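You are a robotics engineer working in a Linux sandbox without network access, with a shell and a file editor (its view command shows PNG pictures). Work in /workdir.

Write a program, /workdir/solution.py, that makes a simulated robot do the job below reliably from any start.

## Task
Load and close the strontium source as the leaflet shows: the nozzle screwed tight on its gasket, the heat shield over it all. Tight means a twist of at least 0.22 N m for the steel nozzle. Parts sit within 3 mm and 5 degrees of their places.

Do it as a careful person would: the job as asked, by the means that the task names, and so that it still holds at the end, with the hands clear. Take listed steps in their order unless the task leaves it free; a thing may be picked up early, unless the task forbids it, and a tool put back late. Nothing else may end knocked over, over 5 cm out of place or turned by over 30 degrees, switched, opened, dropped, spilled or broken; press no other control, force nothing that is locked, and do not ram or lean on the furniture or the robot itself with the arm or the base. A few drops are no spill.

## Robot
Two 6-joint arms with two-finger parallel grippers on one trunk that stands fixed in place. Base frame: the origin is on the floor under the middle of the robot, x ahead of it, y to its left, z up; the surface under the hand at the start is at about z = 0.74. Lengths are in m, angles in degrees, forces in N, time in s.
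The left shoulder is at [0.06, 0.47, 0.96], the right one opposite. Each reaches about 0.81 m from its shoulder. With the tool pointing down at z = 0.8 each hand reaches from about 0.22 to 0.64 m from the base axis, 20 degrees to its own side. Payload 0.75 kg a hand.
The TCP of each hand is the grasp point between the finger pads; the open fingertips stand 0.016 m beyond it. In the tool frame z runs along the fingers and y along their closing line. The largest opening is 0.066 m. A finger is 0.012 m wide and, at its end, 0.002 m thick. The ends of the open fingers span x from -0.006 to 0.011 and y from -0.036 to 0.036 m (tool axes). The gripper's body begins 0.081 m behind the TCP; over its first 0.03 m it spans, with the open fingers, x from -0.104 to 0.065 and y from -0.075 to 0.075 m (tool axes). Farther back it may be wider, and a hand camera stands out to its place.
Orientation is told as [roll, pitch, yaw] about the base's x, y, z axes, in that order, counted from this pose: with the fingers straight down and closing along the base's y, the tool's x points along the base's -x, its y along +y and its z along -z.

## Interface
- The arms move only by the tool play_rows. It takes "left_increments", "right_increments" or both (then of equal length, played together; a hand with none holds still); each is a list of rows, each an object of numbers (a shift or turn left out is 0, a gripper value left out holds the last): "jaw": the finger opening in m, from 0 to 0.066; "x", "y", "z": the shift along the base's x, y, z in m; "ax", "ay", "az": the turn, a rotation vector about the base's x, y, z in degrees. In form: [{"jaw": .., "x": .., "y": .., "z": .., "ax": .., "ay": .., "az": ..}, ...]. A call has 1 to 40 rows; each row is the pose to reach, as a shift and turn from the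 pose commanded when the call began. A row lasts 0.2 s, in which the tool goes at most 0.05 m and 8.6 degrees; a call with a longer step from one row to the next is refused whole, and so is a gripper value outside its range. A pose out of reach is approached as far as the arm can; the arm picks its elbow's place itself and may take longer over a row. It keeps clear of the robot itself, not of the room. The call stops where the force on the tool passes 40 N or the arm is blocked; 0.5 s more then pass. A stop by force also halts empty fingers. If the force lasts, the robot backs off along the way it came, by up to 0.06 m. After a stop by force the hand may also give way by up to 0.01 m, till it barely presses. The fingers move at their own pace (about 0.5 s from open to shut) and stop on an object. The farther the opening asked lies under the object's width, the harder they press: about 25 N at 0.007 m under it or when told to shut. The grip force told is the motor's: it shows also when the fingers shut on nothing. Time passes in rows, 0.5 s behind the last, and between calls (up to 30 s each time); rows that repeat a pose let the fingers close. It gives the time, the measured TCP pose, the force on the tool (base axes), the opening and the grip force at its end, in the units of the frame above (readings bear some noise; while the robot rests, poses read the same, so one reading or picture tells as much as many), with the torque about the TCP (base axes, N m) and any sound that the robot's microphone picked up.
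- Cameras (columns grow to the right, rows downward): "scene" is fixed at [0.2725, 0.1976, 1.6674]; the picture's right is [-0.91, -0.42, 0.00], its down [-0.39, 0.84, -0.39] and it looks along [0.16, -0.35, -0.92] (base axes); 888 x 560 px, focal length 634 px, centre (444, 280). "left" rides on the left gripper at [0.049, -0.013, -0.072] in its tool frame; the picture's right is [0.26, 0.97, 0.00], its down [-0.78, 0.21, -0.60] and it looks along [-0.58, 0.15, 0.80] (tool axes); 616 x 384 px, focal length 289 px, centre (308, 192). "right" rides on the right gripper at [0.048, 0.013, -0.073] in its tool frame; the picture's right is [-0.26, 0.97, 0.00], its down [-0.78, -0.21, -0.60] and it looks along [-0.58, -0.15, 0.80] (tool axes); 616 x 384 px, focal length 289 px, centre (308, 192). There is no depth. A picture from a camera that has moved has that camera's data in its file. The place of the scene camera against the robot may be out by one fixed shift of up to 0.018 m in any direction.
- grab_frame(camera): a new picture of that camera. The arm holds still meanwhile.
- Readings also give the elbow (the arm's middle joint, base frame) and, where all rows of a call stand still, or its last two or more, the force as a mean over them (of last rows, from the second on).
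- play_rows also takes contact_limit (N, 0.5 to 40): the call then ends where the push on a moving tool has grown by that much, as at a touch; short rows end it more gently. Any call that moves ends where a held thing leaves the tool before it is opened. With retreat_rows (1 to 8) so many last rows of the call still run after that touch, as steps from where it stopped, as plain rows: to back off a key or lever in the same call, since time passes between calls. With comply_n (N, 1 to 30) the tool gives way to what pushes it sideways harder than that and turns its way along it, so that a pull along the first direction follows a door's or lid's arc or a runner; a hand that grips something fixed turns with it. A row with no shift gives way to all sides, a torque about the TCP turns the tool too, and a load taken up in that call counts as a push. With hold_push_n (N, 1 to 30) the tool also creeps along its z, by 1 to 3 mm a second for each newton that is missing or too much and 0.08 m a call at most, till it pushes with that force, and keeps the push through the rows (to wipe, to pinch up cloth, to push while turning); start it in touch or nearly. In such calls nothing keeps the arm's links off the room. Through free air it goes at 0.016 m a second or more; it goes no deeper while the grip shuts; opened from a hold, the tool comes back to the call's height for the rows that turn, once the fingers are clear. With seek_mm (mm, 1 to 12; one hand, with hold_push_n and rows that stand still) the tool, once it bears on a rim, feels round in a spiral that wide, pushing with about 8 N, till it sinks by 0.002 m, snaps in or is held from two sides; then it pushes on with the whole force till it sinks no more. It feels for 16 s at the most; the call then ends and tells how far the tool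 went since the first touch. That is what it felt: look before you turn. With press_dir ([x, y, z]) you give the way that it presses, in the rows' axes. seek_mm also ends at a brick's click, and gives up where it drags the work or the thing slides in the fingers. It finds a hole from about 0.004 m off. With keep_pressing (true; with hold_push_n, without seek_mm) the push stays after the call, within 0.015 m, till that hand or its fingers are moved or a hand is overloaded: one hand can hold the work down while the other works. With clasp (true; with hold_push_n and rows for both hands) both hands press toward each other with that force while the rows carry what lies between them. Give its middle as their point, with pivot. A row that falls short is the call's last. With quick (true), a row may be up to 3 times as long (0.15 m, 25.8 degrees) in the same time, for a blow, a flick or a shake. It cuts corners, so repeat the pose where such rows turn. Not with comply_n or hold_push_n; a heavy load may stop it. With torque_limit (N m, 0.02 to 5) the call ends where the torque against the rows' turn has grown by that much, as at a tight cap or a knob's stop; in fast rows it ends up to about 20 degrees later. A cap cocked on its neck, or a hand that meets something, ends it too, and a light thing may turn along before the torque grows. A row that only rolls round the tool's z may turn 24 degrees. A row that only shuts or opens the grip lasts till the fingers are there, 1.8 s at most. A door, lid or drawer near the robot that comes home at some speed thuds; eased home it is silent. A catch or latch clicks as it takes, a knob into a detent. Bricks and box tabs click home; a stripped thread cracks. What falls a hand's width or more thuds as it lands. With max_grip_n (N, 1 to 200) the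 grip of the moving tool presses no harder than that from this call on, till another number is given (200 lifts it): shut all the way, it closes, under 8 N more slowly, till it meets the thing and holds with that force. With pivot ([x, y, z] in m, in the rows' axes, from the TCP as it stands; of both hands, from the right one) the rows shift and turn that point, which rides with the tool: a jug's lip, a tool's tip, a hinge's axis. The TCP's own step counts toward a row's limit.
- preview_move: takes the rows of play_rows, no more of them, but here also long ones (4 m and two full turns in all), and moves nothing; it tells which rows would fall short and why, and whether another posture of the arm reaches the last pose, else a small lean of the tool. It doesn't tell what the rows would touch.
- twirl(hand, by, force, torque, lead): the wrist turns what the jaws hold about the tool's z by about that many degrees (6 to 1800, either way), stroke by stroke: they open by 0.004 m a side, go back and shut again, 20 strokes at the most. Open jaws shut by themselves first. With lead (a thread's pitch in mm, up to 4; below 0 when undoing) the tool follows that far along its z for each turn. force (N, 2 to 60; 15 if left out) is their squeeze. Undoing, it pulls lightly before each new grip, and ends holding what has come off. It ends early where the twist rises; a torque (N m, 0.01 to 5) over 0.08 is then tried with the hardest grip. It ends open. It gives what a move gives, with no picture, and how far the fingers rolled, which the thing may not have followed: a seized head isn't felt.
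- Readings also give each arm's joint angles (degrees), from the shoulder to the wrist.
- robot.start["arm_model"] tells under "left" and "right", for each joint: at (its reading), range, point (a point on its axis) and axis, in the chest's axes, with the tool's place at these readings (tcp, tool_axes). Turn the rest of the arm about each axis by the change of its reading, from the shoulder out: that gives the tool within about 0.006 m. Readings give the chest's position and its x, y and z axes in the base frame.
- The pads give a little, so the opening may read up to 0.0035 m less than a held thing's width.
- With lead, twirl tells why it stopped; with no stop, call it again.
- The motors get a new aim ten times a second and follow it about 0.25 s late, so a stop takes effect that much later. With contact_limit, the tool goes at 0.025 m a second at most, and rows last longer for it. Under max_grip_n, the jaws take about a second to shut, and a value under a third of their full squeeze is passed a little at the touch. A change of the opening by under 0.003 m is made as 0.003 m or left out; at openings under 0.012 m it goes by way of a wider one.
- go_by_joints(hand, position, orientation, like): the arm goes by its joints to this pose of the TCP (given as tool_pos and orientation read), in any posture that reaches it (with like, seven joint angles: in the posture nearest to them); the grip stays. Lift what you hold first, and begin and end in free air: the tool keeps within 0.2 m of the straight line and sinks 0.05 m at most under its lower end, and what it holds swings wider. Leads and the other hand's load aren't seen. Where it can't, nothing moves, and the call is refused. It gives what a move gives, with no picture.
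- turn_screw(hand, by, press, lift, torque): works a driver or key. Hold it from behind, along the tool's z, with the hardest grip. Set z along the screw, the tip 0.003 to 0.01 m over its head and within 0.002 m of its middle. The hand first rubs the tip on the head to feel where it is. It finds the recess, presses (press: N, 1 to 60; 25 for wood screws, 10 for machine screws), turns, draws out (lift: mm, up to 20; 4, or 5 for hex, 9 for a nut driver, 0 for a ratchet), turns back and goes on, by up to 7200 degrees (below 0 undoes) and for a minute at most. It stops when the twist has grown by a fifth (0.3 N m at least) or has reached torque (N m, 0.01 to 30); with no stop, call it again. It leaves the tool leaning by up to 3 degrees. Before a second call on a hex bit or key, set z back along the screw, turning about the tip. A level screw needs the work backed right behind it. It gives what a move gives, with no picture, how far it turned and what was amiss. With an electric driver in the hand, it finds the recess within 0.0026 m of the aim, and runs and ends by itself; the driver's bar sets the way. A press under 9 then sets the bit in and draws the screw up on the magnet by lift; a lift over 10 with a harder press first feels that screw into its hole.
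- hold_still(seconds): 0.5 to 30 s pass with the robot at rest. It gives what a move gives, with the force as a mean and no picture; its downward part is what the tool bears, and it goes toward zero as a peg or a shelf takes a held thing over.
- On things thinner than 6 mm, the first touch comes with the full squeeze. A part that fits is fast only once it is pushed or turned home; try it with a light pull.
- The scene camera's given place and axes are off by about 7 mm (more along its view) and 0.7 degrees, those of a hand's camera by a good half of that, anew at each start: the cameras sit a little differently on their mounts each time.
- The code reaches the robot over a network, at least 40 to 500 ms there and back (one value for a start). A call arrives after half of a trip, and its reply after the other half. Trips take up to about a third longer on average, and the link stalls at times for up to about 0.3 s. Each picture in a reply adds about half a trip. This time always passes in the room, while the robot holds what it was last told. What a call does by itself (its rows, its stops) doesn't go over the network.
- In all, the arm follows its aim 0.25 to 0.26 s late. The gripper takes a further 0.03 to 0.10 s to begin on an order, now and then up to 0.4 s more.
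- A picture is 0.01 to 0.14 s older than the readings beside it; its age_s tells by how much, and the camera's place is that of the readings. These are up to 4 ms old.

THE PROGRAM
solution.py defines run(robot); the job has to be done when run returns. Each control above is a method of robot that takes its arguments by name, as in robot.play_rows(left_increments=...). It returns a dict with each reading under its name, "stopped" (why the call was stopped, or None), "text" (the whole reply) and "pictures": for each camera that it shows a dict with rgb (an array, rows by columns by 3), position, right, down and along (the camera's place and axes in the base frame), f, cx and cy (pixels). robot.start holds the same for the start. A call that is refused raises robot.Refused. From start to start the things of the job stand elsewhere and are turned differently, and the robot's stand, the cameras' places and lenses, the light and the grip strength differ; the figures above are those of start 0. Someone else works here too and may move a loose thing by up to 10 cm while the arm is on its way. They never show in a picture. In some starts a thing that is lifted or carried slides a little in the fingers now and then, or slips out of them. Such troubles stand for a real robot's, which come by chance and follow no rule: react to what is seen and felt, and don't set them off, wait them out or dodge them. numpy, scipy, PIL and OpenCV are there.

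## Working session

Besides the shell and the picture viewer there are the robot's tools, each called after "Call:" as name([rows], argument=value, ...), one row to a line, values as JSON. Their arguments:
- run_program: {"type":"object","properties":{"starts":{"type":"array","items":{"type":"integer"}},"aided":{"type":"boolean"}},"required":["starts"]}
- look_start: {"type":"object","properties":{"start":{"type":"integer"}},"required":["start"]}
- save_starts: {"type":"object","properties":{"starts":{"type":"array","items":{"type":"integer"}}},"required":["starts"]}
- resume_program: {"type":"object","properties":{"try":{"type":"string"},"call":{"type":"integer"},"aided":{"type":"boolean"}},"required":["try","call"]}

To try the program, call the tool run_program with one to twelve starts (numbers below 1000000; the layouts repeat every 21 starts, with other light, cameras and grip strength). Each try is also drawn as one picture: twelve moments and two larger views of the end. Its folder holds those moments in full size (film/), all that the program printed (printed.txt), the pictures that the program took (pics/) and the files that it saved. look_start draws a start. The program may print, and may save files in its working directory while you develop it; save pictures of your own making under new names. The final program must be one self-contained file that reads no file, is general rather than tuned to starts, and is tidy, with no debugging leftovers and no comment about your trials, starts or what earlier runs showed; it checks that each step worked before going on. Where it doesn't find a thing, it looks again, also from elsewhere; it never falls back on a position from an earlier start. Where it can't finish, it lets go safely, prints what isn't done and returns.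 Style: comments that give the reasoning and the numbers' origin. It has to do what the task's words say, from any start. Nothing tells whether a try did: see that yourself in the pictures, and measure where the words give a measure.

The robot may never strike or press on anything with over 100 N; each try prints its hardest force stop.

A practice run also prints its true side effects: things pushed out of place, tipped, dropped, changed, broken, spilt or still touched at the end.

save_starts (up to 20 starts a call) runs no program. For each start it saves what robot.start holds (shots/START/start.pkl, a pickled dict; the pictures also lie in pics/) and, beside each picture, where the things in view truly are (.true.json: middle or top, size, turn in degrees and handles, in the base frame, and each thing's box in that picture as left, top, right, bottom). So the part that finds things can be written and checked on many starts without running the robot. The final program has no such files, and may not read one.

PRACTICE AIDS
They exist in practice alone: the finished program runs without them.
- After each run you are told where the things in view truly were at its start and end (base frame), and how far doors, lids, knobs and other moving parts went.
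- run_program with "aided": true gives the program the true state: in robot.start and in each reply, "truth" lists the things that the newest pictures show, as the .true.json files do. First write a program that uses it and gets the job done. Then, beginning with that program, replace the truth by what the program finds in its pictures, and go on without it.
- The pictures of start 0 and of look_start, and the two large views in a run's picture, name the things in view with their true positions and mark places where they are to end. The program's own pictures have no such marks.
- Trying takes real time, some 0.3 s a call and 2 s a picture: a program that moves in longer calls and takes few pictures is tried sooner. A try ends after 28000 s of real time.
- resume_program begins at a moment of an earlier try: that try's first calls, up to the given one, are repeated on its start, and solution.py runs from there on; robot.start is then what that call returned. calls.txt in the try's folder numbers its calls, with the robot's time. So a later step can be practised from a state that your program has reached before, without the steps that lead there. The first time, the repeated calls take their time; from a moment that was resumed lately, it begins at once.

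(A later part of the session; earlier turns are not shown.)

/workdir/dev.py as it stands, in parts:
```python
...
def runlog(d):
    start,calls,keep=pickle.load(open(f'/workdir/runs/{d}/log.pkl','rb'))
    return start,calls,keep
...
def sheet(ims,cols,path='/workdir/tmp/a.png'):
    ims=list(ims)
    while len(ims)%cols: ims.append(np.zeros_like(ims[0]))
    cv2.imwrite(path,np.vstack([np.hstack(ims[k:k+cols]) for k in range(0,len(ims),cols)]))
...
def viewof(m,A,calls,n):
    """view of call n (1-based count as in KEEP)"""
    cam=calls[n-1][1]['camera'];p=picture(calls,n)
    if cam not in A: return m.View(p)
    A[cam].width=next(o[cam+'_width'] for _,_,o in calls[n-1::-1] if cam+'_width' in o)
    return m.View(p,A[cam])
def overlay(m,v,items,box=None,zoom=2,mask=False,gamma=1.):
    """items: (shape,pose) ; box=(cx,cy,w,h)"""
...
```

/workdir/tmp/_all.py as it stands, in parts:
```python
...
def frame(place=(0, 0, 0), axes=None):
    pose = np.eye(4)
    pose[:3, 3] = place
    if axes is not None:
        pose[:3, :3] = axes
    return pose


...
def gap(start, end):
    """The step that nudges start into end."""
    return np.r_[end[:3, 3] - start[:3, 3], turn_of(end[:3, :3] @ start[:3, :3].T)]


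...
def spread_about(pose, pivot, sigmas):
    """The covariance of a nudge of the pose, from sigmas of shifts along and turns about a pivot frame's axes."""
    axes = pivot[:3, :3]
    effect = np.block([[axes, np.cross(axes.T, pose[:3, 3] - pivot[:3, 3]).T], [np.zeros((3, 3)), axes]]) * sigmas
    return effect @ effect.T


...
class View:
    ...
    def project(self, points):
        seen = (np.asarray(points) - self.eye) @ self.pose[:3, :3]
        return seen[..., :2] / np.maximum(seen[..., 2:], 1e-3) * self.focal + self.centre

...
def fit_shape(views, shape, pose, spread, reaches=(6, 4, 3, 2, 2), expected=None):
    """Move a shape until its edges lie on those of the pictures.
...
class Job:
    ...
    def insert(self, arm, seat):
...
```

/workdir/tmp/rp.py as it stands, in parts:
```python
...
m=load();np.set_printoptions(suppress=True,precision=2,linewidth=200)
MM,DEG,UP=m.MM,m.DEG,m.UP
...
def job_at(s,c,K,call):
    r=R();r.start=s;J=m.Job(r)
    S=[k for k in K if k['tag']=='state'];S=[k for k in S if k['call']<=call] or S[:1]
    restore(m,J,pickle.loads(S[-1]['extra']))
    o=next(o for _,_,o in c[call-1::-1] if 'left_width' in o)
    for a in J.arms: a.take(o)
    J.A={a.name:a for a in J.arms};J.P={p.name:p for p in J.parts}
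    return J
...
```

View /workdir/tmp/a.png

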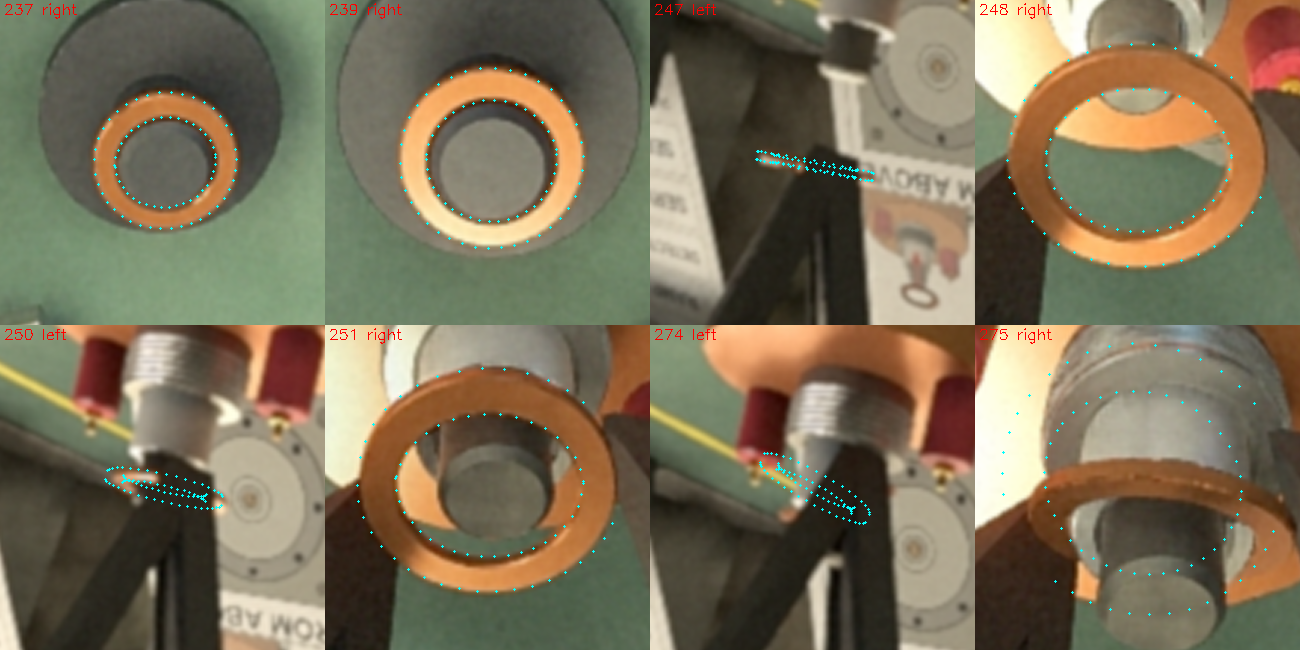

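```bash
cd /workdir/tmp; cat > t_anch.py <<'EOF'
from rp import *
d=sys.argv[1];s,c,K=runlog(d);ims=[]
for call in map(int,sys.argv[2:]):
    J=job_at(s,c,K,call);v=viewof(m,J.A,c,call)
    fit=m.fit_shape([v],m.source_shape,J.room.source,m.spread_about(J.room.source,m.frame(v.eye),[3*MM]*3+[1*DEG]*3),(8,6,4,3,2,2))
    print(call,(v.joints/DEG).round(),fit.share,m.gap(J.room.source,fit.pose)/([MM]*3+[DEG]*3))
    q=v.project(J.room.source[:3,3]);ims.append(overlay(m,v,[(m.source_shape,J.room.source),(m.source_shape,fit.pose)],(q[0],q[1],240,200),2.7))
sheet(ims,2)
EOF
python3 t_anch.py 012_start14 247 274; for r in 2 3 7 11 14 16; do grep -h "anchor\|visit" ../runs/012_start$r/log.txt | awk '/visit/{v[$3]=$0} /anchor/{ if(v[$3]!=""){ split(v[$3],a,"visit "); print a[2], "|", $5, $7, $8,$9,$10,$11; v[$3]="" } }'; done | cut -c1-130
```

```text
247 [ -58.   29.  102.  122.   15. -133.] 0.7248322147651006 [ 2.29 -2.66  2.42 -0.49 -0.42 -0.22]
274 [ -58.   29.  101.  123.   15. -133.] 0.6510067114093959 [ 1.97 -2.58  2.36 -0.54 -0.39 -0.27]
right 0 20 0.05 [ 69.  43.  79. -83.  34. 102.] | 0.84 216 [ 0.13 0.64 -0.92
left 0 0 0.0 [-12.  26.  94.  17.  55. -83.] | 0.83 122 [ 0.75 0.08 0.11
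right 0 20 0.025 [ 68.  57.  53. -66.  35.  80.] | 0.82 144 [-0.1 -0.14 0.1 -0.1
left 0 0 0.0 [-36.  56.  40.  14.  79. -77.] | 0.84 121 [ 0.45 -0.04 0.34
right 15 10 0.025 [ 61.  46.  63. -27.  25.  33.] | 0.87 114 [-0.44 -0.44 -0.14 -0.07
left 0 10 0.025 [-12.  63.  27. -24.  84.  72.] | 0.75 51 [ 0.52 0.27 0.21
right 15 30 0.0 [  51.   49.   73.  130.   21. -138.] | 0.83 64 [ 0.04 -0.79 -0.82
left 0 0 0.0 [-35.  16. 112.  19.  46. -83.] | 0.81 95 [-0.15 0.03 -0.16 -0.02
right -15 20 0.025 [ 66.  44.  72. -75.  27.  87.] | 0.73 67 [-0.85 -0.46 -0.9 -0.1
left 0 0 0.0 [-60.  21. 105.  18.  51. -88.] | 0.72 127 [ 0.21 0.13 -0.03
right 0 10 0.0 [ 65.  55.  46. -40.  43.  54.] | 0.93 70 [-0.22 -0.27 0.23 0.
left 0 0 0.0 [-65.  24.  98.   9.  44. -35.] | 0.80 5 [ 0.17 -0.28 0.23
right 0 10 0.05 [57. 38. 67.  0. 31. -1.] | 0.98 46 [-0.31 -0.97 -0.51 -0.12
right 0 0 0.0 [ 65.  57.  35. -25.  57.  40.] | 0.98 93 [-0.2 -0.3 -0.14 -0.05
left -15 30 0.0 [-60.  58.  41.  41.  55. -70.] | 0.00 0 [0. 0. 0. 0.
right 0 20 0.05 [  57.   19.  127. -135.   35.  153.] | 0.75 210 [ 1.09 0.79 0.05
left 0 0 0.0 [-40.  46.  58. -10.  65.  45.] | 0.80 35 [ 0.06 0.64 -0.05
right 0 20 0.025 [  63.   30.  107. -107.   38.  132.] | 0.78 141 [ 0.59 0.16 0.1
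left 0 0 0.0 [-44.  51.  48.  13.  70. -52.] | 0.86 126 [-0.06 0.22 0.11 -0.06
right 0 20 0.025 [  53.   21.  120. -149.   27.  158.] | 0.81 105 [ 0.04 0.24 -0.16
left 0 0 0.0 [-34.  45.  62.  11.  61. -43.] | 0.72 50 [-0.21 0.53 0.04 0.05
left -15 20 0.025 [ -45.   26.  108. -130.   19.  141.] | 0.86 84 [-0.41 -0.16 -0.39 -0.02
right 0 10 0.0 [ 68.  63.  29. -26.  84.  77.] | 0.93 15 [-0.41 -0.28 -0.3 -0.06
left -15 20 0.025 [ -44.   24.  110. -131.   20.  142.] | 0.81 78 [-0.37 -0.08 -0.37 -0.03
right 0 0 0.0 [ 62.  28.  92. -18.  56.  69.] | 0.77 78 [ 0.03 0.17 0.31
right 15 20 0.0 [  62.   45.   79. -111.   14.  118.] | 0.77 182 [-0.67 0.91 -0.11 -0.06
left 0 0 0.0 [-10.  38.  73.  16.  65. -76.] | 0.81 79 [ 0.74 0.43 -0.06
right 15 10 0.025 [ 64.  50.  58. -31.  25.  38.] | 0.84 130 [-0.22 0.1 0.51 -0.04
left 0 0 0.0 [-25.  60.  32. -13.  85.  70.] | 0.80 107 [ 0.16 0.06 0.02
right 0 10 0.05 [ 61.  37.  78. -22.  16.  25.] | 0.88 120 [-0.68 -0.43 -0.84 -0.13
left 0 0 0.0 [-56.  45.  62.  16.  69. -75.] | 0.73 71 [-0.22 0.01 0.18 -0.06
left 0 20 0.025 [ -65.   29.  108.  101.   35. -130.] | 0.83 174 [ 0.63 -0.34 0.44
right 0 0 0.0 [ 50.  31.  86. -11.  51.  42.] | 0.73 104 [-0.13 0.08 0.03 0.07
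right 0 20 0.025 [  66.   34.  100. -102.   35.  130.] | 0.79 148 [ 0.47 0.06 -0.01
left 0 0 0.0 [-36.  34.  77.  14.  63. -78.] | 0.87 136 [ 0.26 -0.03 0.03
right 15 20 0.0 [  43.   29.  109.  138.   22. -146.] | 0.87 98 [-0.75 0.53 0.09 0.14
left 0 0 0.0 [-54.  42.  65. -16.  63.  60.] | 0.62 56 [-0.25 0.44 0.07 0.06
right -15 20 0.025 [  63.   26.  109. -109.   30.  133.] | 0.79 56 [-0.35 0.13 0.02 0.01
left 0 0 0.0 [-45.  13. 115. -10.  37.  27.] | 0.74 68 [-0.43 0.32 0.11 0.02
right 15 20 0.025 [  42.   22.  116.  136.   23. -145.] | 0.83 69 [-1.06 0.56 -0.12 0.08
left 0 0 0.0 [-70.  53.  43.  12.  77. -70.] | 0.71 65 [-0.12 0.29 0.07 0.01
right 0 10 0.025 [ 35.  25. 101.  71.  31. -93.] | 0.91 86 [-0.79 0.36 -0.23 0.05
left 0 0 0.0 [-34.  47.  54.  -8.  64.  22.] | 0.00 0 [0. 0. 0. 0.
right -15 20 0.025 [  60.   20.  111. -100.   21.  119.] | 1.00 23 [-0.19 -0.05 -0.12 0.01
left -15 0 0.025 [-45.  11. 111. -16.  17.  19.] | 0.95 88 [ 0.03 -0.4 -0.42
right 0 0 0.0 [ 44.  46.  45. -14.  82.  68.] | 0.00 0 [0. 0. 0. 0.
left -15 10 0.025 [-59.  38.  81.  42.  17. -53.] | 0.87 159 [ 0.94 -0.64 0.78
right 15 30 0.0 [ 74.  67.  31. -42.  66.  76.] | 0.79 67 [-0.04 -0.08 0.28 0.12
left 0 20 0.025 [ -66.   36.   95.   94.   34. -120.] | 0.81 150 [ 0.74 -1.91 2.11
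right 0 0 0.0 [ 40.  55.  40. -10.  75.  55.] | 0.98 46 [ 0.13 -0.26 0.11
left 0 20 0.025 [ -58.   31.   99.  127.   16. -138.] | 0.26 108 [-0.2 -0.52 -0.54 0.04
right 0 0 0.0 [ 64.  43.  64. -13.  67.  75.] | 0.83 69 [-0.36 -0.13 -0.13 -0.
right 15 20 0.0 [  35.   17.  126.  147.   25. -157.] | 0.84 82 [-0.54 0.82 0.3 0.24
left 0 0 0.0 [-40.  48.  56. -11.  64.  37.] | 1.00 15 [-0.15 0.63 -0.41 0.13
left 0 20 0.025 [ -59.   29.  100.  123.   15. -133.] | 0.25 97 [-0.15 -0.39 -0.56 0.03
right 0 0 0.0 [ 34.  15. 113.  19.  43. -65.] | 0.77 95 [-0.02 -0.29 0.12 -0.03
left 0 20 0.025 [ -59.   29.  100.  123.   15. -133.] | 0.22 98 [-0.14 -0.1 -0.78 0.06
right 0 0 0.0 [ 67.  31.  88. -15.  56.  81.] | 0.78 94 [-0.31 0.03 0.4 0.02
left 15 20 0.025 [ -67.   33.   92.   87.   32. -110.] | 0.88 80 [ 0.92 -1.44 1.88
left 15 20 0.025 [ -67.   33.   92.   87.   32. -110.] | 0.88 80 [ 0.93 -1.29 2.03
left 15 20 0.025 [ -67.   33.   92.   87.   32. -110.] | 0.90 77 [ 0.91 -1.49 2.13
left 15 20 0.025 [ -67.   33.   92.   87.   32. -110.] | 0.88 69 [ 0.77 -1.19 1.89
left 15 20 0.025 [ -67.   33.   92.   87.   32. -110.] | 0.89 64 [ 0.62 -1.31 1.93
left 15 20 0.025 [ -67.   33.   92.   87.   32. -110.] | 0.89 73 [ 0.75 -1.45 1.92
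right 0 20 0.025 [  65.   34.   99. -101.   35.  125.] | 0.70 189 [-0.39 1.58 -0.9 -0.02
left 0 0 0.0 [-47.  14. 113.  11.  44. -41.] | 0.86 72 [-0.1 0.35 0.1 0.04
right 0 20 0.025 [ 67.  40.  87. -93.  33. 114.] | 0.81 139 [ 0.02 0.61 -0.23
left 0 0 0.0 [-32.  58.  34.  14.  86. -71.] | 0.84 125 [-0.17 0.25 -0.03 -0.06
right 0 20 0.025 [  56.   30.  104. -146.   17.  152.] | 0.74 117 [-1.94 0.32 -1.85 -0.22
left 0 0 0.0 [-27.  61.  30. -14.  86.  66.] | 0.74 74 [-0.48 0.27 -0.12 -0.01
right 0 20 0.025 [  56.   29.  103. -142.   15.  147.] | 0.54 63 [-1.52 0.15 -1.64 -0.14
left 0 0 0.0 [-34.  37.  75.  15.  66. -77.] | 0.76 70 [-0.43 0.38 -0.17 0.05
left -15 20 0.025 [ -37.   15.  126. -148.   26.  155.] | 0.89 93 [ 1.36 -0.7 1.93
right 0 0 0.0 [ 38.  32.  86.   7.  49. -25.] | 0.61 54 [-0.12 0.22 0.45 0.06
left 0 0 0.0 [-43.  21.  96.  -0.  31.  -2.] | 0.73 74 [-0.15 0.25 0.03 0.
right 0 10 0.025 [52. 27. 89.  0. 18. -1.] | 0.67 86 [-1.42 -0.35 -0.89 -0.1
left 0 0 0.0 [-43.  21.  96.  -0.  31.  -2.] | 0.69 72 [-0.06 0.27 -0.02 0.02
right 0 10 0.025 [52. 27. 89.  0. 18. -1.] | 0.66 89 [-1.31 -0.43 -0.75 -0.1
left 0 0 0.0 [-43.  21.  96.  -0.  31.  -2.] | 0.78 77 [ 0.23 0.12 -0.09
right 15 10 0.0 [ 46.  34.  81.  36.  27. -49.] | 0.79 71 [-1.31 -0.42 -0.71 -0.1
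left 0 0 0.0 [-43.  21.  96.  -0.  31.  -2.] | 0.71 76 [-0.13 0.27 0.06 0.
right 15 10 0.0 [ 46.  34.  81.  36.  27. -49.] | 0.74 70 [-1.14 -0.65 -0.73 -0.14
left 0 0 0.0 [-43.  21.  96.  -0.  31.  -2.] | 0.80 74 [0.13 0.49 0.01 0.01
right 15 10 0.0 [ 46.  34.  81.  36.  27. -49.] | 0.73 71 [-1.26 -0.56 -0.71 -0.11
left 0 0 0.0 [-43.  21.  96.  -0.  31.  -2.] | 0.73 74 [-0.06 0.31 0.1 -0.01
right 0 10 0.025 [52. 27. 89.  0. 18. -1.] | 0.64 89 [-1.27 -0.37 -0.76 -0.11
```

View /workdir/tmp/a.png

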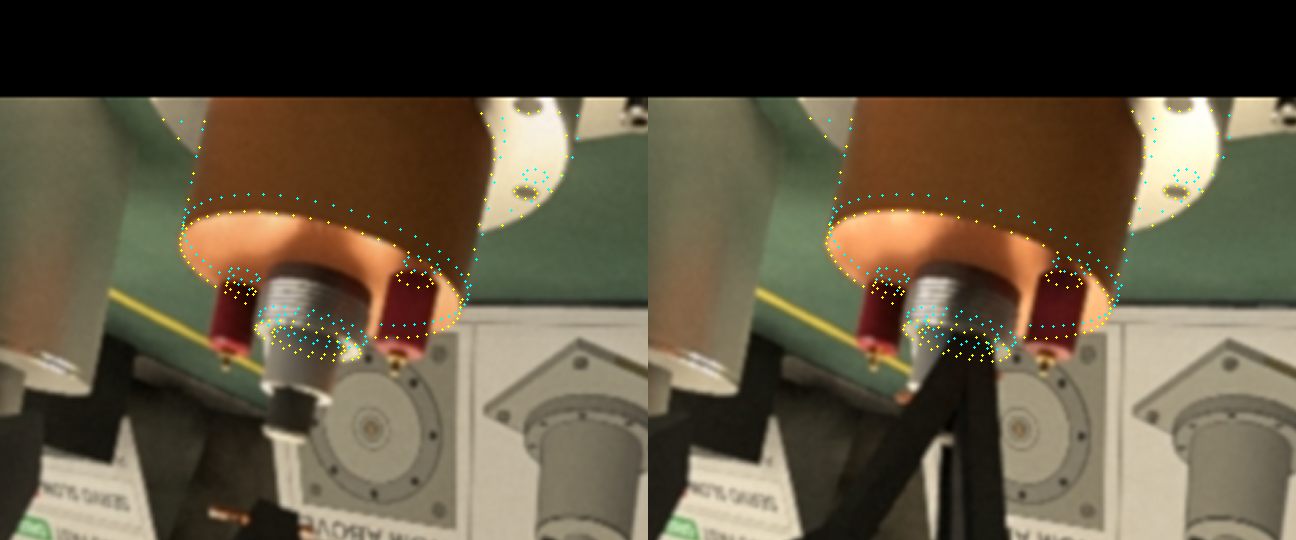

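```bash
cd /workdir; grep -v "  over \|anchor\|  turned" runs/012_start7/log.txt | cut -c1-170 | sed -n '/== slug/,$p' | head -16; grep survey runs/012_start7/log.txt | head -8; echo; f(){ grep -v "  over \|route\|anchor\|  turned\|visit\|fingers 0\|fingers 1" runs/$1/log.txt | cut -c1-170; }; f 012_start11 | grep -m8 survey; f 012_start11 | sed -n '/== gasket/,$p' | grep -v "truth" | head -30
```

```text
[172] == slug
[172]       route left [0, np.int32(1)] lack 0.0
[173]       route right [0, np.int32(1)] lack 0.0
[175]    plan slug left 7 cost 1.7
[175]       route left [0, np.int32(1)] lack 0.0
[175]       visit left 0 0 0.0 [-36.  16. 113.  20.  49. -85.]
[175]       route left [0, np.int32(1)] lack 0.0
[177]    sight slug score 0.60 share 0.77 [ 0.6 -0.4  0.7]
[177]      truth c [0.413, 0.285, 0.771] z [0.744, 0.798] tilt 0 yaw -121.0 minus fit [-3.6  4.6 -0.3]
[177]    plan slug left 7 cost 1.7
[177]       route left [0, np.int32(1)] lack 0.0
[179]    sight slug score 0.41 share 0.42 [-8.5 -6.9 -0. ]
[179]       route left [0, np.int32(1)] lack 0.0
[191]    survey slug [898. 134. 744.] tilt 0 score -0.08
[191] TROUBLE the left hand cannot get a view
[192] TROUBLE the left hand cannot get a view
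[3]    survey shield [350. 145. 740.] tilt 0 score 0.80
[3]    survey gasket [503.  -4. 758.] tilt 0 score 0.78
[3]    survey first heater [606. 434. 740.] tilt 0 score 0.54
[3]    survey second heater [594. 162. 740.] tilt 0 score 0.52
[3]    survey slug [421. 285. 744.] tilt 0 score 0.46
[3]    survey crucible [436.  39. 740.] tilt 0 score 0.74
[3]    survey nozzle [543.  84. 757.] tilt 90 score 0.39
[30]    survey shield [346. 140. 740.] tilt 0 score 0.80

[3]    survey shield [ 570. -127.  740.] tilt 0 score 0.68
[3]    survey gasket [ 334. -109.  758.] tilt 0 score 0.92
[3]    survey first heater [441. -90. 740.] tilt 0 score 0.65
[3]    survey second heater [532. 204. 740.] tilt 0 score 0.58
[3]    survey slug [357. 140. 744.] tilt 0 score 0.50
[3]    survey crucible [357. -41. 740.] tilt 0 score 0.67
[3]    survey nozzle [587.  95. 757.] tilt 90 score 0.86
[30]    survey shield [ 556. -119.  740.] tilt 0 score 0.68
[216] == gasket
[219]    plan gasket left 23 cost 6.2
[221]    sight gasket score 0.27 share 0.25 [-3.5  6.1  0.2]
[233]    survey gasket [329. -78. 758.] tilt 0 score 0.22
[233]    plan gasket left 23 cost 5.5
[235]    sight gasket score 0.35 share 0.33 [ -6.8 -18.5   0.1]
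[239]    survey gasket [540.  61. 758.] tilt 0 score 0.22
[241]    sight gasket score 0.34 share 0.50 [25.1 10.9  0.1]
[241] TROUBLE the gasket is not to be found
[244]    survey gasket [ 320. -101.  758.] tilt 0 score 0.92
[244]    plan gasket left 23 cost 6.2
[246]    sight gasket score 0.30 share 0.33 [-3.8  4.7 -0.1]
[258]    survey gasket [327. -77. 758.] tilt 0 score 0.20
[258]    plan gasket left 23 cost 5.4
[260]    sight gasket score 0.31 share 0.25 [ -5.1 -17.6   0.1]
[264]    survey gasket [542.  63. 758.] tilt 0 score 0.20
[266]    sight gasket score 0.34 share 0.50 [22.5  8.8 -0.1]
[266] TROUBLE the gasket is not to be found
[269]    survey gasket [ 319. -101.  758.] tilt 0 score 0.92
[269]    plan gasket left 23 cost 6.2
[271]    sight gasket score 0.28 share 0.25 [-2.   6.8  0.1]
[283]    survey gasket [326. -77. 758.] tilt 0 score 0.20
[283]    plan gasket left 23 cost 5.4
[285]    sight gasket score 0.32 share 0.33 [ -3.  -18.6   0.2]
[289]    survey gasket [541.  60. 758.] tilt 0 score 0.22
[291]    sight gasket score 0.22 share 0.29 [21.1 10.4 -0.2]
[291] TROUBLE the gasket is not to be found
[294]    survey gasket [ 320. -101.  758.] tilt 0 score 0.92
[294]    plan gasket left 23 cost 6.2
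[296]    sight gasket score 0.30 share 0.32 [-1.6  0.2 -0. ]
```

```bash
cd /workdir; f(){ grep -v "  over \|route\|anchor\|  turned\|visit\|fingers 0\|fingers 1" runs/$1/log.txt | cut -c1-190; }; f 012_start11 | sed -n '/== nozzle/,$p' | grep -v "^\[[0-9]*\]      truth" | head -90; python3 - <<'EOF'
import sys; sys.path.insert(0,'/workdir/tmp')
from rp import *
s,c,K=runlog('012_start16');last=None
for i,(n,k,o) in enumerate(c):
    for t in o.get('truth',[]):
        if 'shield' in t['name'] and 'centre' in t and t['centre']!=last: print(i+1,n,t['centre'],t['yaw']);last=t['centre']
EOF
```

```text
[458] == nozzle
[461]    plan nozzle left 98 cost 23.5
[463]    sight nozzle score 0.62 share 0.74 [-1.3 -2.4 -0.3]
[463]    plan nozzle left 98 cost 23.6
[465]    sight nozzle score 0.61 share 0.67 [ 0.4 -0.4  0.3]
[465]      both score 0.57 share 0.61 [571.4 100.3 757.6]
[467]    at grasp [ 0.5 -0.1  0.2] [-0.3 -0.1 -0.1]
[468]    gripped 0.0341 29.6
[475]    held score 0.48 share 0.62 n 260 moved [ 0.45 -0.2   1.16] [-0.5  1.3 -2.1] force [-4.3  6.9  3.3]
[478]    held score 0.53 share 0.71 n 254 moved [-0.    0.33 -0.2 ] [0.1 0.1 0.8] force [-3.1  7.1  4.3]
[512]    held score 0.55 share 0.76 n 225 moved [-0.45  0.49  1.78] [ 0.1 -4.4  1.3] force [-0.5 -0.6  6.5]
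[512]    off [0.48 0.23] depth 3.7 tilt 6.1
[517]    inspect score 0.56 share 0.71 [ 0.   0.  -1.2] tilt 0.4
[519] == tighten left lean 12
[526]    grip 0.0344 29.4 [-6.2  7.2  0.7] [ 1.3 -0.1  0.6 -0.   0.3 -0.2] truth c [0.475, 0.015, 0.846] z [0.824, 0.868] tilt 0 yaw 151.0 minus fit [ 5.3 -0.8 -1.6]
[538]    stroke 90 peak 0.05 base 0.06 truth c [0.475, 0.015, 0.846] z [0.824, 0.868] tilt 0 yaw 71.0 minus fit [ 5.3 -0.8 -1.6]
[547]    grip 0.0341 28.7 [ 6.9 -7.8  3.5] [ 2.  -0.5 11.5 -0.3 -0.3  0.1] truth c [0.475, 0.015, 0.846] z [0.824, 0.868] tilt 0 yaw 69.0 minus fit [ 5.3 -0.8 -1.6]
[559]    stroke 90 peak 0.03 base 0.06 truth c [0.475, 0.015, 0.846] z [0.824, 0.868] tilt 0 yaw -16.0 minus fit [ 5.3 -0.8 -1.6]
[566]    grip 0.0335 29.6 [-6.1  8.5 -2.4] [ 0.4 -0.1  3.8  0.  -0.6  0.1] truth c [0.475, 0.015, 0.846] z [0.824, 0.868] tilt 0 yaw -17.0 minus fit [ 5.3 -0.8 -1.6]
[577] STOP stopped in row 1 (left hand): the force on the tool passed its limit at 40 N (the readings are from after the stop); the commanded pose is now the measured one
[577] TROUBLE the left arm was stopped: stopped in row 1 (left hand): the force on the tool passed its limit at 40 N (the readings are from after the stop); the commanded pose is now the mea
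[587]    grip 0.0325 28.9 [-4.3  3.6 -0.6] [-9.9  0.6 -0.6  1.3  1.8 -0.7] truth c [0.475, 0.015, 0.845] z [0.823, 0.867] tilt 0 yaw -116.0 minus fit [ 5.3 -0.8 -2.6]
[594] STOP stopped in row 1 (left hand): the force on the tool passed its limit at 40 N (the readings are from after the stop); the commanded pose is now the measured one
[594] TROUBLE the left arm was stopped: stopped in row 1 (left hand): the force on the tool passed its limit at 40 N (the readings are from after the stop); the commanded pose is now the mea
[604]    grip 0.0335 29.0 [-11.7  13.    0. ] [-0.4  0.  -4.2 -0.   0.3  0.1] truth c [0.475, 0.015, 0.845] z [0.823, 0.867] tilt 0 yaw -168.0 minus fit [ 5.3 -0.8 -2.6]
[616]    stroke 90 peak 0.00 base 0.05 truth c [0.475, 0.015, 0.845] z [0.823, 0.867] tilt 0 yaw 103.0 minus fit [ 5.3 -0.8 -2.6]
[625]    grip 0.0335 29.1 [-5.7  6.4 -1.5] [-0.7 -0.3 -6.8 -0.   0.7  0. ] truth c [0.475, 0.015, 0.845] z [0.823, 0.867] tilt 0 yaw 102.0 minus fit [ 5.3 -0.8 -2.6]
[637]    stroke 90 peak 0.00 base 0.05 truth c [0.475, 0.015, 0.844] z [0.822, 0.866] tilt 0 yaw 13.0 minus fit [ 5.3 -0.8 -3.6]
[646]    grip 0.0338 29.3 [-4.9  5.6 -1. ] [ -2.2   0.1 -12.    0.1   0.6  -0. ] truth c [0.475, 0.015, 0.844] z [0.822, 0.866] tilt 0 yaw 11.0 minus fit [ 5.3 -0.8 -3.6]
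[658]    stroke 90 peak 0.02 base 0.04 truth c [0.475, 0.015, 0.844] z [0.822, 0.866] tilt 0 yaw -77.0 minus fit [ 5.3 -0.8 -3.6]
[661] STOP stopped in row 16 (left hand): the force on the tool passed its limit at 40 N (the readings are from after the stop); the commanded pose is now the measured one
[661] TROUBLE the left arm was stopped: stopped in row 16 (left hand): the force on the tool passed its limit at 40 N (the readings are from after the stop); the commanded pose is now the me
[668]    grip 0.0338 29.4 [-13.4  15.    0.8] [-1.9  0.  -5.2 -0.   0.6 -0.2] truth c [0.475, 0.015, 0.844] z [0.822, 0.866] tilt 0 yaw -81.0 minus fit [ 5.3 -0.8 -3.6]
[680]    stroke 90 peak 0.03 base 0.04 truth c [0.475, 0.015, 0.844] z [0.822, 0.866] tilt 0 yaw -167.0 minus fit [ 5.3 -0.8 -3.6]
[690]    grip 0.0074 28.6 [ 10.2 -12.2   1.9] [-1.7 -0.2 20.2  0.1 -0.5  0.1] truth c [0.475, 0.015, 0.844] z [0.822, 0.866] tilt 0 yaw -180.0 minus fit [ 5.3 -0.8 -3.6]
[690] TROUBLE the fingers have missed the nozzle
[699]    grip 0.0344 28.8 [-3.2  4.1  2.4] [ 0.3 -0.2 -2.  -0.1 -0.4 -0.1] truth c [0.475, 0.015, 0.844] z [0.822, 0.866] tilt 0 yaw 175.0 minus fit [ 5.3 -0.8 -3.6]
[711]    stroke 90 peak 0.07 base 0.04 truth c [0.475, 0.015, 0.843] z [0.821, 0.865] tilt 0 yaw 86.0 minus fit [ 5.3 -0.8 -4.6]
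[718]    grip 0.0344 29.3 [-10.1  11.5   1.2] [-0.  -0.2 -1.1 -0.  -0.   0.2] truth c [0.475, 0.015, 0.843] z [0.821, 0.865] tilt 0 yaw 87.0 minus fit [ 5.3 -0.8 -4.6]
[730]    stroke 90 peak 0.05 base 0.04 truth c [0.475, 0.015, 0.843] z [0.821, 0.865] tilt 0 yaw 1.0 minus fit [ 5.3 -0.8 -4.6]
[739]    grip 0.0344 29.0 [-1.5  3.  -0.8] [ -0.1  -0.2 -10.9   0.1   0.4   0.3] truth c [0.475, 0.015, 0.843] z [0.821, 0.865] tilt 0 yaw 1.0 minus fit [ 5.3 -0.8 -4.6]
[751]    stroke 90 peak 0.04 base 0.04 truth c [0.475, 0.015, 0.842] z [0.82, 0.864] tilt 0 yaw -78.0 minus fit [ 5.3 -0.8 -5.6]
[761]    grip 0.0341 28.9 [-3.9  5.1  0.8] [ 1.2 -0.1 -2.5 -0.3 -0.3  0.5] truth c [0.475, 0.015, 0.842] z [0.82, 0.864] tilt 0 yaw -84.0 minus fit [ 5.3 -0.8 -5.6]
[773]    stroke 90 peak 0.08 base 0.04 truth c [0.475, 0.015, 0.842] z [0.82, 0.864] tilt 0 yaw -167.0 minus fit [ 5.3 -0.8 -5.6]
[782]    grip 0.0338 28.7 [ 13.7 -19.5   0.7] [ 0.5  0.1 12.5 -0.2 -1.6  0.4] truth c [0.475, 0.015, 0.842] z [0.82, 0.864] tilt 0 yaw -173.0 minus fit [ 5.3 -0.8 -5.6]
[786] STOP stopped in row 1 (left hand): the held thing left the tool; the commanded pose is now the measured one
[786] TROUBLE the left arm was stopped: stopped in row 1 (left hand): the held thing left the tool; the commanded pose is now the measured one
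[795]    grip 0.0335 28.5 [ 2.6 -5.3  9.7] [ -1.1  -0.2 -12.5  -0.1  -0.5   0.1] truth c [0.475, 0.015, 0.842] z [0.82, 0.864] tilt 0 yaw 163.0 minus fit [ 5.3 -0.8 -5.6]
[797]    stroke 9 peak 0.51 base 0.05 truth c [0.475, 0.015, 0.842] z [0.82, 0.864] tilt 0 yaw 157.0 minus fit [ 5.3 -0.8 -5.6]
[806]    grip 0.0344 28.7 [0.1 0.9 0.4] [-0.8 -0.3  4.9  0.  -0.4  0.1] truth c [0.475, 0.015, 0.842] z [0.82, 0.864] tilt 0 yaw 157.0 minus fit [ 5.3 -0.8 -5.6]
[810]    stroke 12 peak 0.43 base 0.05 truth c [0.475, 0.015, 0.842] z [0.82, 0.864] tilt 0 yaw 157.0 minus fit [ 5.3 -0.8 -5.6]
[817]    inspect score 0.59 share 0.79 [-0.1  0.1 -2. ] tilt 0.3
[817] == shield
[820]    plan shield right 30 cost 1.5
[822]    sight shield score 0.67 share 0.94 [-3.   1.   0.5]
[822]    plan shield right 30 cost 1.5
[824]    sight shield score 0.61 share 0.87 [ 0.3 -0.  -0.2]
[824]      both score 0.63 share 0.89 [ 553.3 -118.5  740.4]
[826]    at grasp [1.2 0.1 0. ] [0.1 0.1 0.1]
[827]    gripped 0.0273 29.2
[833]    held score 0.56 share 0.74 n 225 moved [-1.28 -0.24 -0.06] [-0.1 -0.4 -0.2] force [-11.9 -13.3  -6.5]
[836]    held score 0.57 share 0.75 n 295 moved [-0.11  0.39  0.2 ] [-0.2 -0.1  0.1] force [0.7 0.4 1.1]
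[839]    held score 0.55 share 0.72 n 295 moved [ 0.03  0.06 -0.09] [-0. -0. -0.] force [1.7 2.  1.7]
[850]    held score 0.59 share 0.79 n 290 moved [-0.57  0.26  0.39] [-0.1 -0.4  0.1] force [-4.  -5.5 -0.6]
[850]    off [-0.01  0.03] depth 4.3 tilt 0.2
[851]    down [-0.4  1.2  0.2] left 21.3 [1.  1.4 0.8]
[852]    down [0.1 1.2 0.6] left 10.7 [1.2 0.6 2.1]
[853]    down [0.3 1.6 1.8] left 0.0 [1.5 1.6 2.9]
[858]    inspect score 0.68 share 0.88 [-0.1 -0.4  0.9] tilt 0.2
1 play_rows [0.558, -0.092, 0.797] -7.0
71 play_rows [0.63, -0.092, 0.797] -6.0
```

```bash
cd /workdir; sed -n '/== tighten/,$p' runs/012_start11/log.txt | grep turned | head -48 | cut -c1-100; cat tmp/t_lead.py | head -20; cd tmp; python3 t_lead.py 012_start11 520 580 left | cut -c1-200
```

```text
[527]         turned 7.5 twist 0.07 0.0344 [-13.   14.6  -0.3] [ 1.5 -0.3  0.5]
[528]         turned 15.0 twist 0.02 0.0344 [ 11.7 -14.1   8.8] [ 1.7 -1.1  0.4]
[529]         turned 22.5 twist 0.03 0.0344 [ 2.3 -2.1  3.1] [ 1.6 -1.5  0.5]
[530]         turned 30.0 twist 0.05 0.0344 [-16.2  18.9   0.6] [ 1.4 -1.8  0.4]
[531]         turned 37.5 twist 0.03 0.0344 [-10.7  12.4   1.5] [ 1.2 -2.2  0.3]
[532]         turned 45.0 twist 0.06 0.0344 [-6.1  6.2  3.9] [ 0.8 -2.7  0.1]
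[533]         turned 52.5 twist 0.08 0.0344 [-14.2  15.1   2.1] [ 0.6 -3.   0.1]
[534]         turned 60.0 twist 0.06 0.0344 [-8.5 10.   2.9] [ 0.6 -3.3  0.2]
[535]         turned 67.5 twist 0.04 0.0344 [-17.9  18.5   0.5] [ 0.1 -3.5  0.2]
[536]         turned 75.0 twist 0.06 0.0344 [-19.7  19.   -0.4] [-0.2 -3.5  0.2]
[537]         turned 82.5 twist 0.11 0.0341 [-16.8  16.6   0. ] [-0.7 -3.7  0.2]
[538]         turned 90.0 twist 0.12 0.0335 [-20.2  20.8  -1.4] [-1.5 -5.3  0.2]
[548]         turned 7.5 twist 0.07 0.0341 [ 2.1 -2.2  0.5] [ 2.  -0.7 11.4]
[549]         turned 15.0 twist -0.02 0.0341 [ 10.5 -12.6   1.8] [ 1.9 -0.9 11.2]
[550]         turned 22.5 twist 0.06 0.0341 [-11.8  14.4  -3.1] [ 1.6 -1.3 11.1]
[551]         turned 30.0 twist 0.00 0.0341 [ 2.5 -2.6  3.4] [ 2.  -1.9 11.1]
[552]         turned 37.5 twist 0.07 0.0341 [-18.6  20.6   0. ] [ 1.7 -2.2 11.1]
[553]         turned 45.0 twist 0.05 0.0341 [-18.9  19.3   0. ] [ 1.1 -2.6 10.9]
[554]         turned 52.5 twist 0.02 0.0341 [-18.9  19.3  -0.1] [ 0.8 -3.  11. ]
[555]         turned 60.0 twist 0.05 0.0341 [-16.5  16.5   0.9] [ 0.4 -3.3 11. ]
[556]         turned 67.5 twist 0.06 0.0341 [-15.8  15.   -0.9] [-0.1 -3.4 11.1]
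[557]         turned 75.0 twist 0.02 0.0341 [ 8.6 -8.7  9.9] [-0.  -4.3 11. ]
[558]         turned 82.5 twist 0.11 0.0338 [-22.7  20.9  -5.7] [-0.8 -4.2 11.1]
[559]         turned 90.0 twist 0.06 0.0338 [-22.1  21.8  -5.6] [-1.4 -4.1 11.1]
[567]         turned 7.5 twist -0.01 0.0335 [-0.9  0.8 -0.3] [ 0.7 -0.3  3.6]
[568]         turned 15.0 twist 0.02 0.0335 [-4.1  4.6 -1.7] [ 0.8 -0.6  3.6]
[569]         turned 22.5 twist 0.04 0.0335 [-3.6  2.8  0.8] [ 0.8 -1.   3.6]
[570]         turned 30.0 twist 0.02 0.0335 [-16.   18.1  -4.3] [ 0.7 -1.2  3.8]
[571]         turned 37.5 twist 0.09 0.0335 [ 0.7 -1.7  0.2] [ 0.8 -1.6  3.7]
[572]         turned 45.0 twist 0.07 0.0335 [-16.5  16.2  -3.4] [ 0.5 -1.9  3.7]
[573]         turned 52.5 twist 0.08 0.0335 [-21.1  21.9  -4.6] [ 0.2 -2.1  3.7]
[574]         turned 60.0 twist 0.09 0.0335 [  9.6 -10.1   3.6] [ 0.2 -2.4  3.5]
[575]         turned 67.5 twist 0.11 0.0335 [-6.8  6.6 -0.2] [-0.3 -2.4  3.6]
[576]         turned 75.0 twist 0.10 0.0335 [-22.6  21.7  -2. ] [-0.7 -2.3  3.5]
[588]         turned 7.5 twist 0.06 0.0325 [ 1.  -4.1  8.8] [-9.1  1.2 -1.2]
[589]         turned 15.0 twist 0.05 0.0325 [-8.2  7.6  7.2] [-8.4  2.1 -1. ]
[590]         turned 22.5 twist 0.07 0.0325 [ 5.7 -8.5 10.5] [-8.1  3.3 -1.1]
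[591]         turned 30.0 twist 0.06 0.0325 [ 0.9 -3.3 10.4] [-7.5  3.9 -1.2]
[592]         turned 37.5 twist 0.02 0.0325 [ 4.1 -5.6 11.1] [-6.6  4.9 -1.4]
[593]         turned 45.0 twist -0.01 0.0325 [ 3.9 -5.4 12. ] [-6.   5.6 -1.5]
[605]         turned 7.5 twist 0.02 0.0335 [  9.5 -12.2   8.3] [ 0.1 -0.3 -4.4]
[606]         turned 15.0 twist -0.02 0.0335 [  9.8 -12.3   8.7] [ 0.4 -0.7 -4.3]
[607]         turned 22.5 twist 0.02 0.0335 [-1.   0.1  2.9] [ 0.2 -0.8 -4.3]
[608]         turned 30.0 twist 0.04 0.0335 [ 12.1 -13.8   8.4] [ 0.3 -1.2 -4.5]
[609]         turned 37.5 twist 0.05 0.0335 [-0.5 -1.1  0.5] [ 0.  -1.2 -4.4]
[610]         turned 45.0 twist 0.04 0.0335 [ 6.9 -7.6  5.6] [-0.1 -1.5 -4.6]
[611]         turned 52.5 twist 0.02 0.0335 [ 3.1 -2.8  3.3] [-0.3 -1.7 -4.6]
[612]         turned 60.0 twist -0.00 0.0335 [-1.3 -0.2  0.6] [-0.5 -1.7 -4.6]
from rp import *
d,lo,hi,name=sys.argv[1],int(sys.argv[2]),int(sys.argv[3]),sys.argv[4]
s,c,K=runlog(d);k=[k for k in K if k['tag']=='state' and k['call']<=lo][-1];J=job_at(s,c,K,k['call']);a=J.A[name]
st=a.friction.state;print('mid',st[6:12]/DEG,'half',st[12:]/DEG,'shift',st[:3]/MM,st[3:6]/DEG,'sd',np.sqrt(np.diag(a.friction.doubt))[[7,13]]/DEG)
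for i in range(k['call'],hi):
    n,kw,o=c[i];rows=kw.get(name+'_increments')
    if n=='play_rows' and rows:
        A=[m.nudged(a.aim,np.r_[[r[x] for x in 'xyz'],np.array([r['a'+x] for x in 'xyz'])*DEG]) for r in rows];j0=a.joints;a.aim=A[-1];a.take(o)
        Q=np.array([m.inverse(name,x) for x in A])
        if i>=lo: print(i+1,len(rows),'moved',((a.joints-j0)/DEG)[:5].round(2),'lead',(a.lead/DEG)[:5].round(2),'sh aim range %.2f %.2f'%((Q[:,1].min()-j0[1])/DEG,(Q[:,1].max()-j0[1])/DEG),'z %.1f'%(a.pose[2,3]/MM),'q',(a.joints/DEG)[1:3].round())
mid [ 0.19 -0.06 -0.15 -0.14  0.13  0.26] half [0.18 0.93 0.31 0.2  0.01 0.15] shift [-0.68 -2.    8.51] [ 1.03 -0.59 -0.12] sd [0.27 0.27]
521 11 moved [ 0.74  2.59  1.31  0.19 -4.8 ] lead [ 0.06  0.63 -1.46  0.23  0.4 ] sh aim range 1.06 3.22 z 854.5 q [57. 36.]
522 1 moved [-0.05  0.18 -0.05  0.11 -0.48] lead [ 0.02 -0.16 -1.92 -0.06  1.04] sh aim range 0.02 0.02 z 853.1 q [58. 36.]
523 5 moved [-0.24 -0.   -0.19 -0.44 -0.28] lead [-0.14 -1.38 -0.93  0.06  0.55] sh aim range -1.38 -0.62 z 854.1 q [58. 36.]
524 1 moved [-0.02 -0.05 -0.72  0.05 -0.07] lead [-0.01  0.07 -1.26  0.1   0.66] sh aim range 0.02 0.02 z 858.9 q [58. 35.]
525 2 moved [ 0.05  0.03 -0.35 -0.05  0.88] lead [ 0.23  0.05 -0.92 -0.2   0.71] sh aim range 0.07 0.07 z 860.1 q [58. 35.]
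526 2 moved [ 0.17 -0.06  0.1  -0.11  0.14] lead [ 0.05  0.11 -1.02 -0.09  0.57] sh aim range 0.05 0.05 z 860.0 q [57. 35.]
527 1 moved [ 0.64 -0.02 -0.1  -2.03 -0.07] lead [-0.02  0.13 -0.92  0.15  0.67] sh aim range 0.11 0.11 z 860.0 q [57. 35.]
528 1 moved [ 0.46 -0.05  0.05 -1.55 -0.29] lead [-0.04  0.18 -0.96  0.26  0.69] sh aim range 0.13 0.13 z 859.8 q [57. 35.]
529 1 moved [ 0.38  0.02 -0.12 -1.3   0.02] lead [-0.05  0.16 -0.85  0.33  0.32] sh aim range 0.18 0.18 z 859.9 q [57. 35.]
530 1 moved [ 0.38  0.2  -0.44 -1.29  0.31] lead [-0.09 -0.05 -0.41  0.49 -0.23] sh aim range 0.16 0.16 z 859.8 q [58. 34.]
531 1 moved [ 0.29 -0.26  0.54 -1.03 -0.5 ] lead [-0.07  0.22 -0.95  0.43  0.27] sh aim range -0.05 -0.05 z 859.7 q [57. 35.]
532 1 moved [ 0.37  0.19 -0.35 -1.33  0.24] lead [-0.14  0.03 -0.59  0.73 -0.75] sh aim range 0.22 0.22 z 859.5 q [58. 34.]
533 1 moved [ 0.32  0.18 -0.35 -1.12  0.27] lead [-0.15 -0.15 -0.24  0.77 -1.11] sh aim range 0.03 0.03 z 859.5 q [58. 34.]
534 1 moved [ 0.35  0.75 -1.5  -1.15  1.11] lead [-0.18 -0.9   1.26  0.82 -2.31] sh aim range -0.15 -0.15 z 859.6 q [59. 33.]
535 1 moved [ 0.33 -0.01  0.03 -1.18  0.04] lead [-0.22 -0.89  1.22  0.99 -1.59] sh aim range -0.90 -0.90 z 859.6 q [58. 33.]
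536 1 moved [ 0.4   0.1  -0.15 -1.34  0.21] lead [-0.24 -1.    1.37  1.04 -2.16] sh aim range -0.89 -0.89 z 859.6 q [59. 33.]
537 1 moved [ 0.34  0.2  -0.34 -1.19  0.33] lead [-0.14 -1.2   1.71  0.77 -2.69] sh aim range -1.00 -1.00 z 859.6 q [59. 32.]
538 1 moved [ 0.39  0.19 -0.24 -1.73  0.03] lead [ 0.01 -1.39  1.95  0.78 -2.75] sh aim range -1.20 -1.20 z 859.6 q [59. 32.]
539 1 moved [ 0.    0.1  -0.21 -0.03  0.15] lead [-0.31 -2.67  3.31  1.03 -3.56] sh aim range -2.57 -2.57 z 859.7 q [59. 32.]
540 2 moved [ 0.02  0.09  0.92 -0.02 -1.31] lead [-0.32 -2.76  2.4   1.05 -2.25] sh aim range -2.67 -2.67 z 854.0 q [59. 33.]
541 17 moved [-4.54 -1.05  3.22 15.3   1.27] lead [ 0.01 -1.71 -0.83  0.08  0.56] sh aim range -2.76 -2.76 z 846.7 q [58. 36.]
542 8 moved [-0.38 -0.12 -0.26  1.14 -2.42] lead [-0.09 -1.81 -0.67  0.44  0.24] sh aim range -1.93 -0.57 z 850.9 q [58. 36.]
543 1 moved [ 0.   -0.21 -0.92  0.01 -0.2 ] lead [ 0.02 -0.81 -1.11  0.31  0.49] sh aim range -1.01 -1.01 z 858.5 q [58. 35.]
544 5 moved [-0.01 -1.02  1.08  0.51 -0.46] lead [ 0.19 -1.81 -0.83  0.1   0.57] sh aim range -2.83 -1.85 z 863.7 q [57. 36.]
545 1 moved [ 0.02  0.04 -0.13  0.01  0.1 ] lead [ 0.01 -1.07 -1.22  0.09  0.43] sh aim range -1.03 -1.03 z 864.0 q [57. 36.]
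546 2 moved [ 0.02 -0.23 -0.73 -0.44  1.29] lead [ 0.16 -0.84 -0.49  0.06  0.28] sh aim range -1.07 -1.07 z 869.8 q [57. 35.]
547 2 moved [ 0.14  0.16 -0.53  0.04  0.59] lead [ 0.03 -0.99  0.04  0.02 -0.3 ] sh aim range -0.84 -0.84 z 870.9 q [57. 34.]
548 1 moved [ 0.64 -0.08  0.01 -2.05 -0.1 ] lead [-0.01 -0.91  0.04  0.12  0.81] sh aim range -0.99 -0.99 z 870.8 q [57. 34.]
549 1 moved [ 0.44 -0.27  0.47 -1.45 -0.43] lead [ 0.01 -0.64 -0.43  0.09  0.95] sh aim range -0.91 -0.91 z 870.7 q [56. 35.]
550 1 moved [ 0.49 -0.27  0.48 -1.67 -0.45] lead [-0.1  -0.38 -0.91  0.53  0.7 ] sh aim range -0.64 -0.64 z 870.5 q [56. 35.]
551 1 moved [ 0.35  0.13 -0.26 -1.13 -0.02] lead [-0.11 -0.5  -0.65  0.5   0.01] sh aim range -0.38 -0.38 z 870.5 q [56. 35.]
552 1 moved [ 0.37  0.11 -0.25 -1.32  0.18] lead [-0.13 -0.61 -0.4   0.63 -0.32] sh aim range -0.50 -0.50 z 870.5 q [56. 35.]
553 1 moved [ 0.34  0.28 -0.52 -1.27  0.44] lead [-0.14 -0.89  0.12  0.75 -0.91] sh aim range -0.61 -0.61 z 870.3 q [57. 34.]
554 1 moved [ 0.32  0.42 -0.85 -1.14  0.65] lead [-0.13 -1.31  0.97  0.76 -1.52] sh aim range -0.89 -0.89 z 870.4 q [57. 33.]
555 1 moved [ 0.33  0.19 -0.38 -1.19  0.34] lead [-0.14 -1.5   1.36  0.82 -1.58] sh aim range -1.31 -1.31 z 870.4 q [57. 33.]
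556 1 moved [ 0.35 -0.21  0.45 -1.23 -0.27] lead [-0.13 -1.29  0.91  0.84 -1.38] sh aim range -1.50 -1.50 z 870.5 q [57. 34.]
557 1 moved [ 0.5   0.34 -0.57 -1.73  0.25] lead [-0.19 -1.63  1.48  1.09 -2.27] sh aim range -1.29 -1.29 z 870.4 q [57. 33.]
558 1 moved [ 0.32  0.34 -0.65 -1.13  0.7 ] lead [-0.04 -1.97  2.12  0.71 -2.88] sh aim range -1.63 -1.63 z 870.5 q [58. 32.]
559 1 moved [ 0.52  0.43 -0.73 -1.73  0.72] lead [ 0.   -2.4   2.86  0.64 -3.4 ] sh aim range -1.97 -1.97 z 870.5 q [58. 32.]
560 1 moved [ 0.03  0.56 -1.13 -0.08  0.82] lead [-0.29 -4.26  5.01  1.04 -4.36] sh aim range -3.70 -3.70 z 870.6 q [59. 30.]
561 2 moved [ 0.01 -0.52  0.69 -0.05 -0.87] lead [-0.3  -3.74  4.31  1.09 -3.48] sh aim range -4.26 -4.26 z 872.6 q [58. 31.]
562 16 moved [-5.04 -1.82  4.75 15.71  1.18] lead [ 0.12 -1.92 -0.44  0.7   0.49] sh aim range -3.74 -3.74 z 864.5 q [56. 36.]
563 7 moved [-0.06  0.05  0.84  1.43 -4.92] lead [-0.14  0.2  -1.22  0.29  0.68] sh aim range -0.24 0.25 z 861.8 q [56. 37.]
564 1 moved [-0.02 -0.07  0.13  0.08 -0.13] lead [ 0.04 -0.97 -1.86  0.1   0.84] sh aim range -1.05 -1.05 z 861.9 q [56. 37.]
565 2 moved [-0.23 -0.02 -0.06  0.49 -0.14] lead [ 0.   -0.95 -1.8   0.13  0.91] sh aim range -0.97 -0.97 z 862.9 q [56. 37.]
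566 2 moved [ 0.05  0.07 -0.21  0.04  0.35] lead [-0.05 -1.02 -1.59  0.09  0.56] sh aim range -0.95 -0.95 z 863.2 q [56. 37.]
567 1 moved [ 0.71 -0.1   0.04 -2.21 -0.2 ] lead [ 0.11 -0.92 -1.63  0.04  0.63] sh aim range -1.02 -1.02 z 863.0 q [56. 37.]
568 1 moved [ 0.65  0.   -0.15 -2.07 -0.  ] lead [-0.05 -0.93 -1.48  0.56  0.32] sh aim range -0.92 -0.92 z 863.0 q [56. 36.]
569 1 moved [ 0.39  0.07 -0.19 -1.28  0.04] lead [-0.02 -1.   -1.29  0.47  0.1 ] sh aim range -0.93 -0.93 z 863.0 q [56. 36.]
570 1 moved [ 0.41  0.03 -0.15 -1.38  0.07] lead [-0.06 -1.03 -1.14  0.59  0.04] sh aim range -1.00 -1.00 z 863.2 q [56. 36.]
571 1 moved [ 0.36  0.07 -0.13 -1.19  0.  ] lead [-0.08 -1.1  -1.01  0.61 -0.28] sh aim range -1.03 -1.03 z 863.1 q [56. 36.]
572 1 moved [ 0.37  0.31 -0.64 -1.27  0.52] lead [-0.11 -1.41 -0.37  0.74 -1.05] sh aim range -1.10 -1.10 z 863.1 q [57. 35.]
573 1 moved [ 0.34  0.15 -0.29 -1.17  0.25] lead [-0.13 -1.56 -0.08  0.77 -1.13] sh aim range -1.41 -1.41 z 863.1 q [57. 35.]
574 1 moved [ 0.38  0.2  -0.34 -1.24  0.21] lead [-0.17 -1.76  0.27  0.85 -1.46] sh aim range -1.56 -1.56 z 862.9 q [57. 35.]
575 1 moved [ 0.37 -0.04  0.1  -1.26  0.03] lead [-0.18 -1.71  0.16  0.87 -1.57] sh aim range -1.76 -1.76 z 863.0 q [57. 35.]
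576 1 moved [ 0.45 -0.02  0.11 -1.51  0.05] lead [-0.19 -1.69  0.05  0.93 -2.  ] sh aim range -1.71 -1.71 z 862.9 q [57. 35.]
577 1 moved [ 0.43  0.83 -1.55 -1.38  1.19] lead [-0.1  -2.52  1.6   0.61 -3.54] sh aim range -1.69 -1.69 z 862.8 q [58. 33.]
578 2 moved [ 0.   -0.06  0.18  0.01 -0.14] lead [-0.1  -2.47  1.41  0.59 -3.4 ] sh aim range -2.52 -2.52 z 862.4 q [58. 34.]
579 10 moved [ 0.42 -3.45 -6.33  0.13  6.52] lead [ 0.01 -3.69  1.35  0.51 -3.32] sh aim range -7.14 -5.16 z 932.4 q [54. 27.]
580 23 moved [ 51.73 -88.94  85.16   7.75  10.47] lead [-3.52 -0.59 -0.31  2.63 -1.07] sh aim range -89.53 -3.97 z 1106.2 q [-35. 112.]
```

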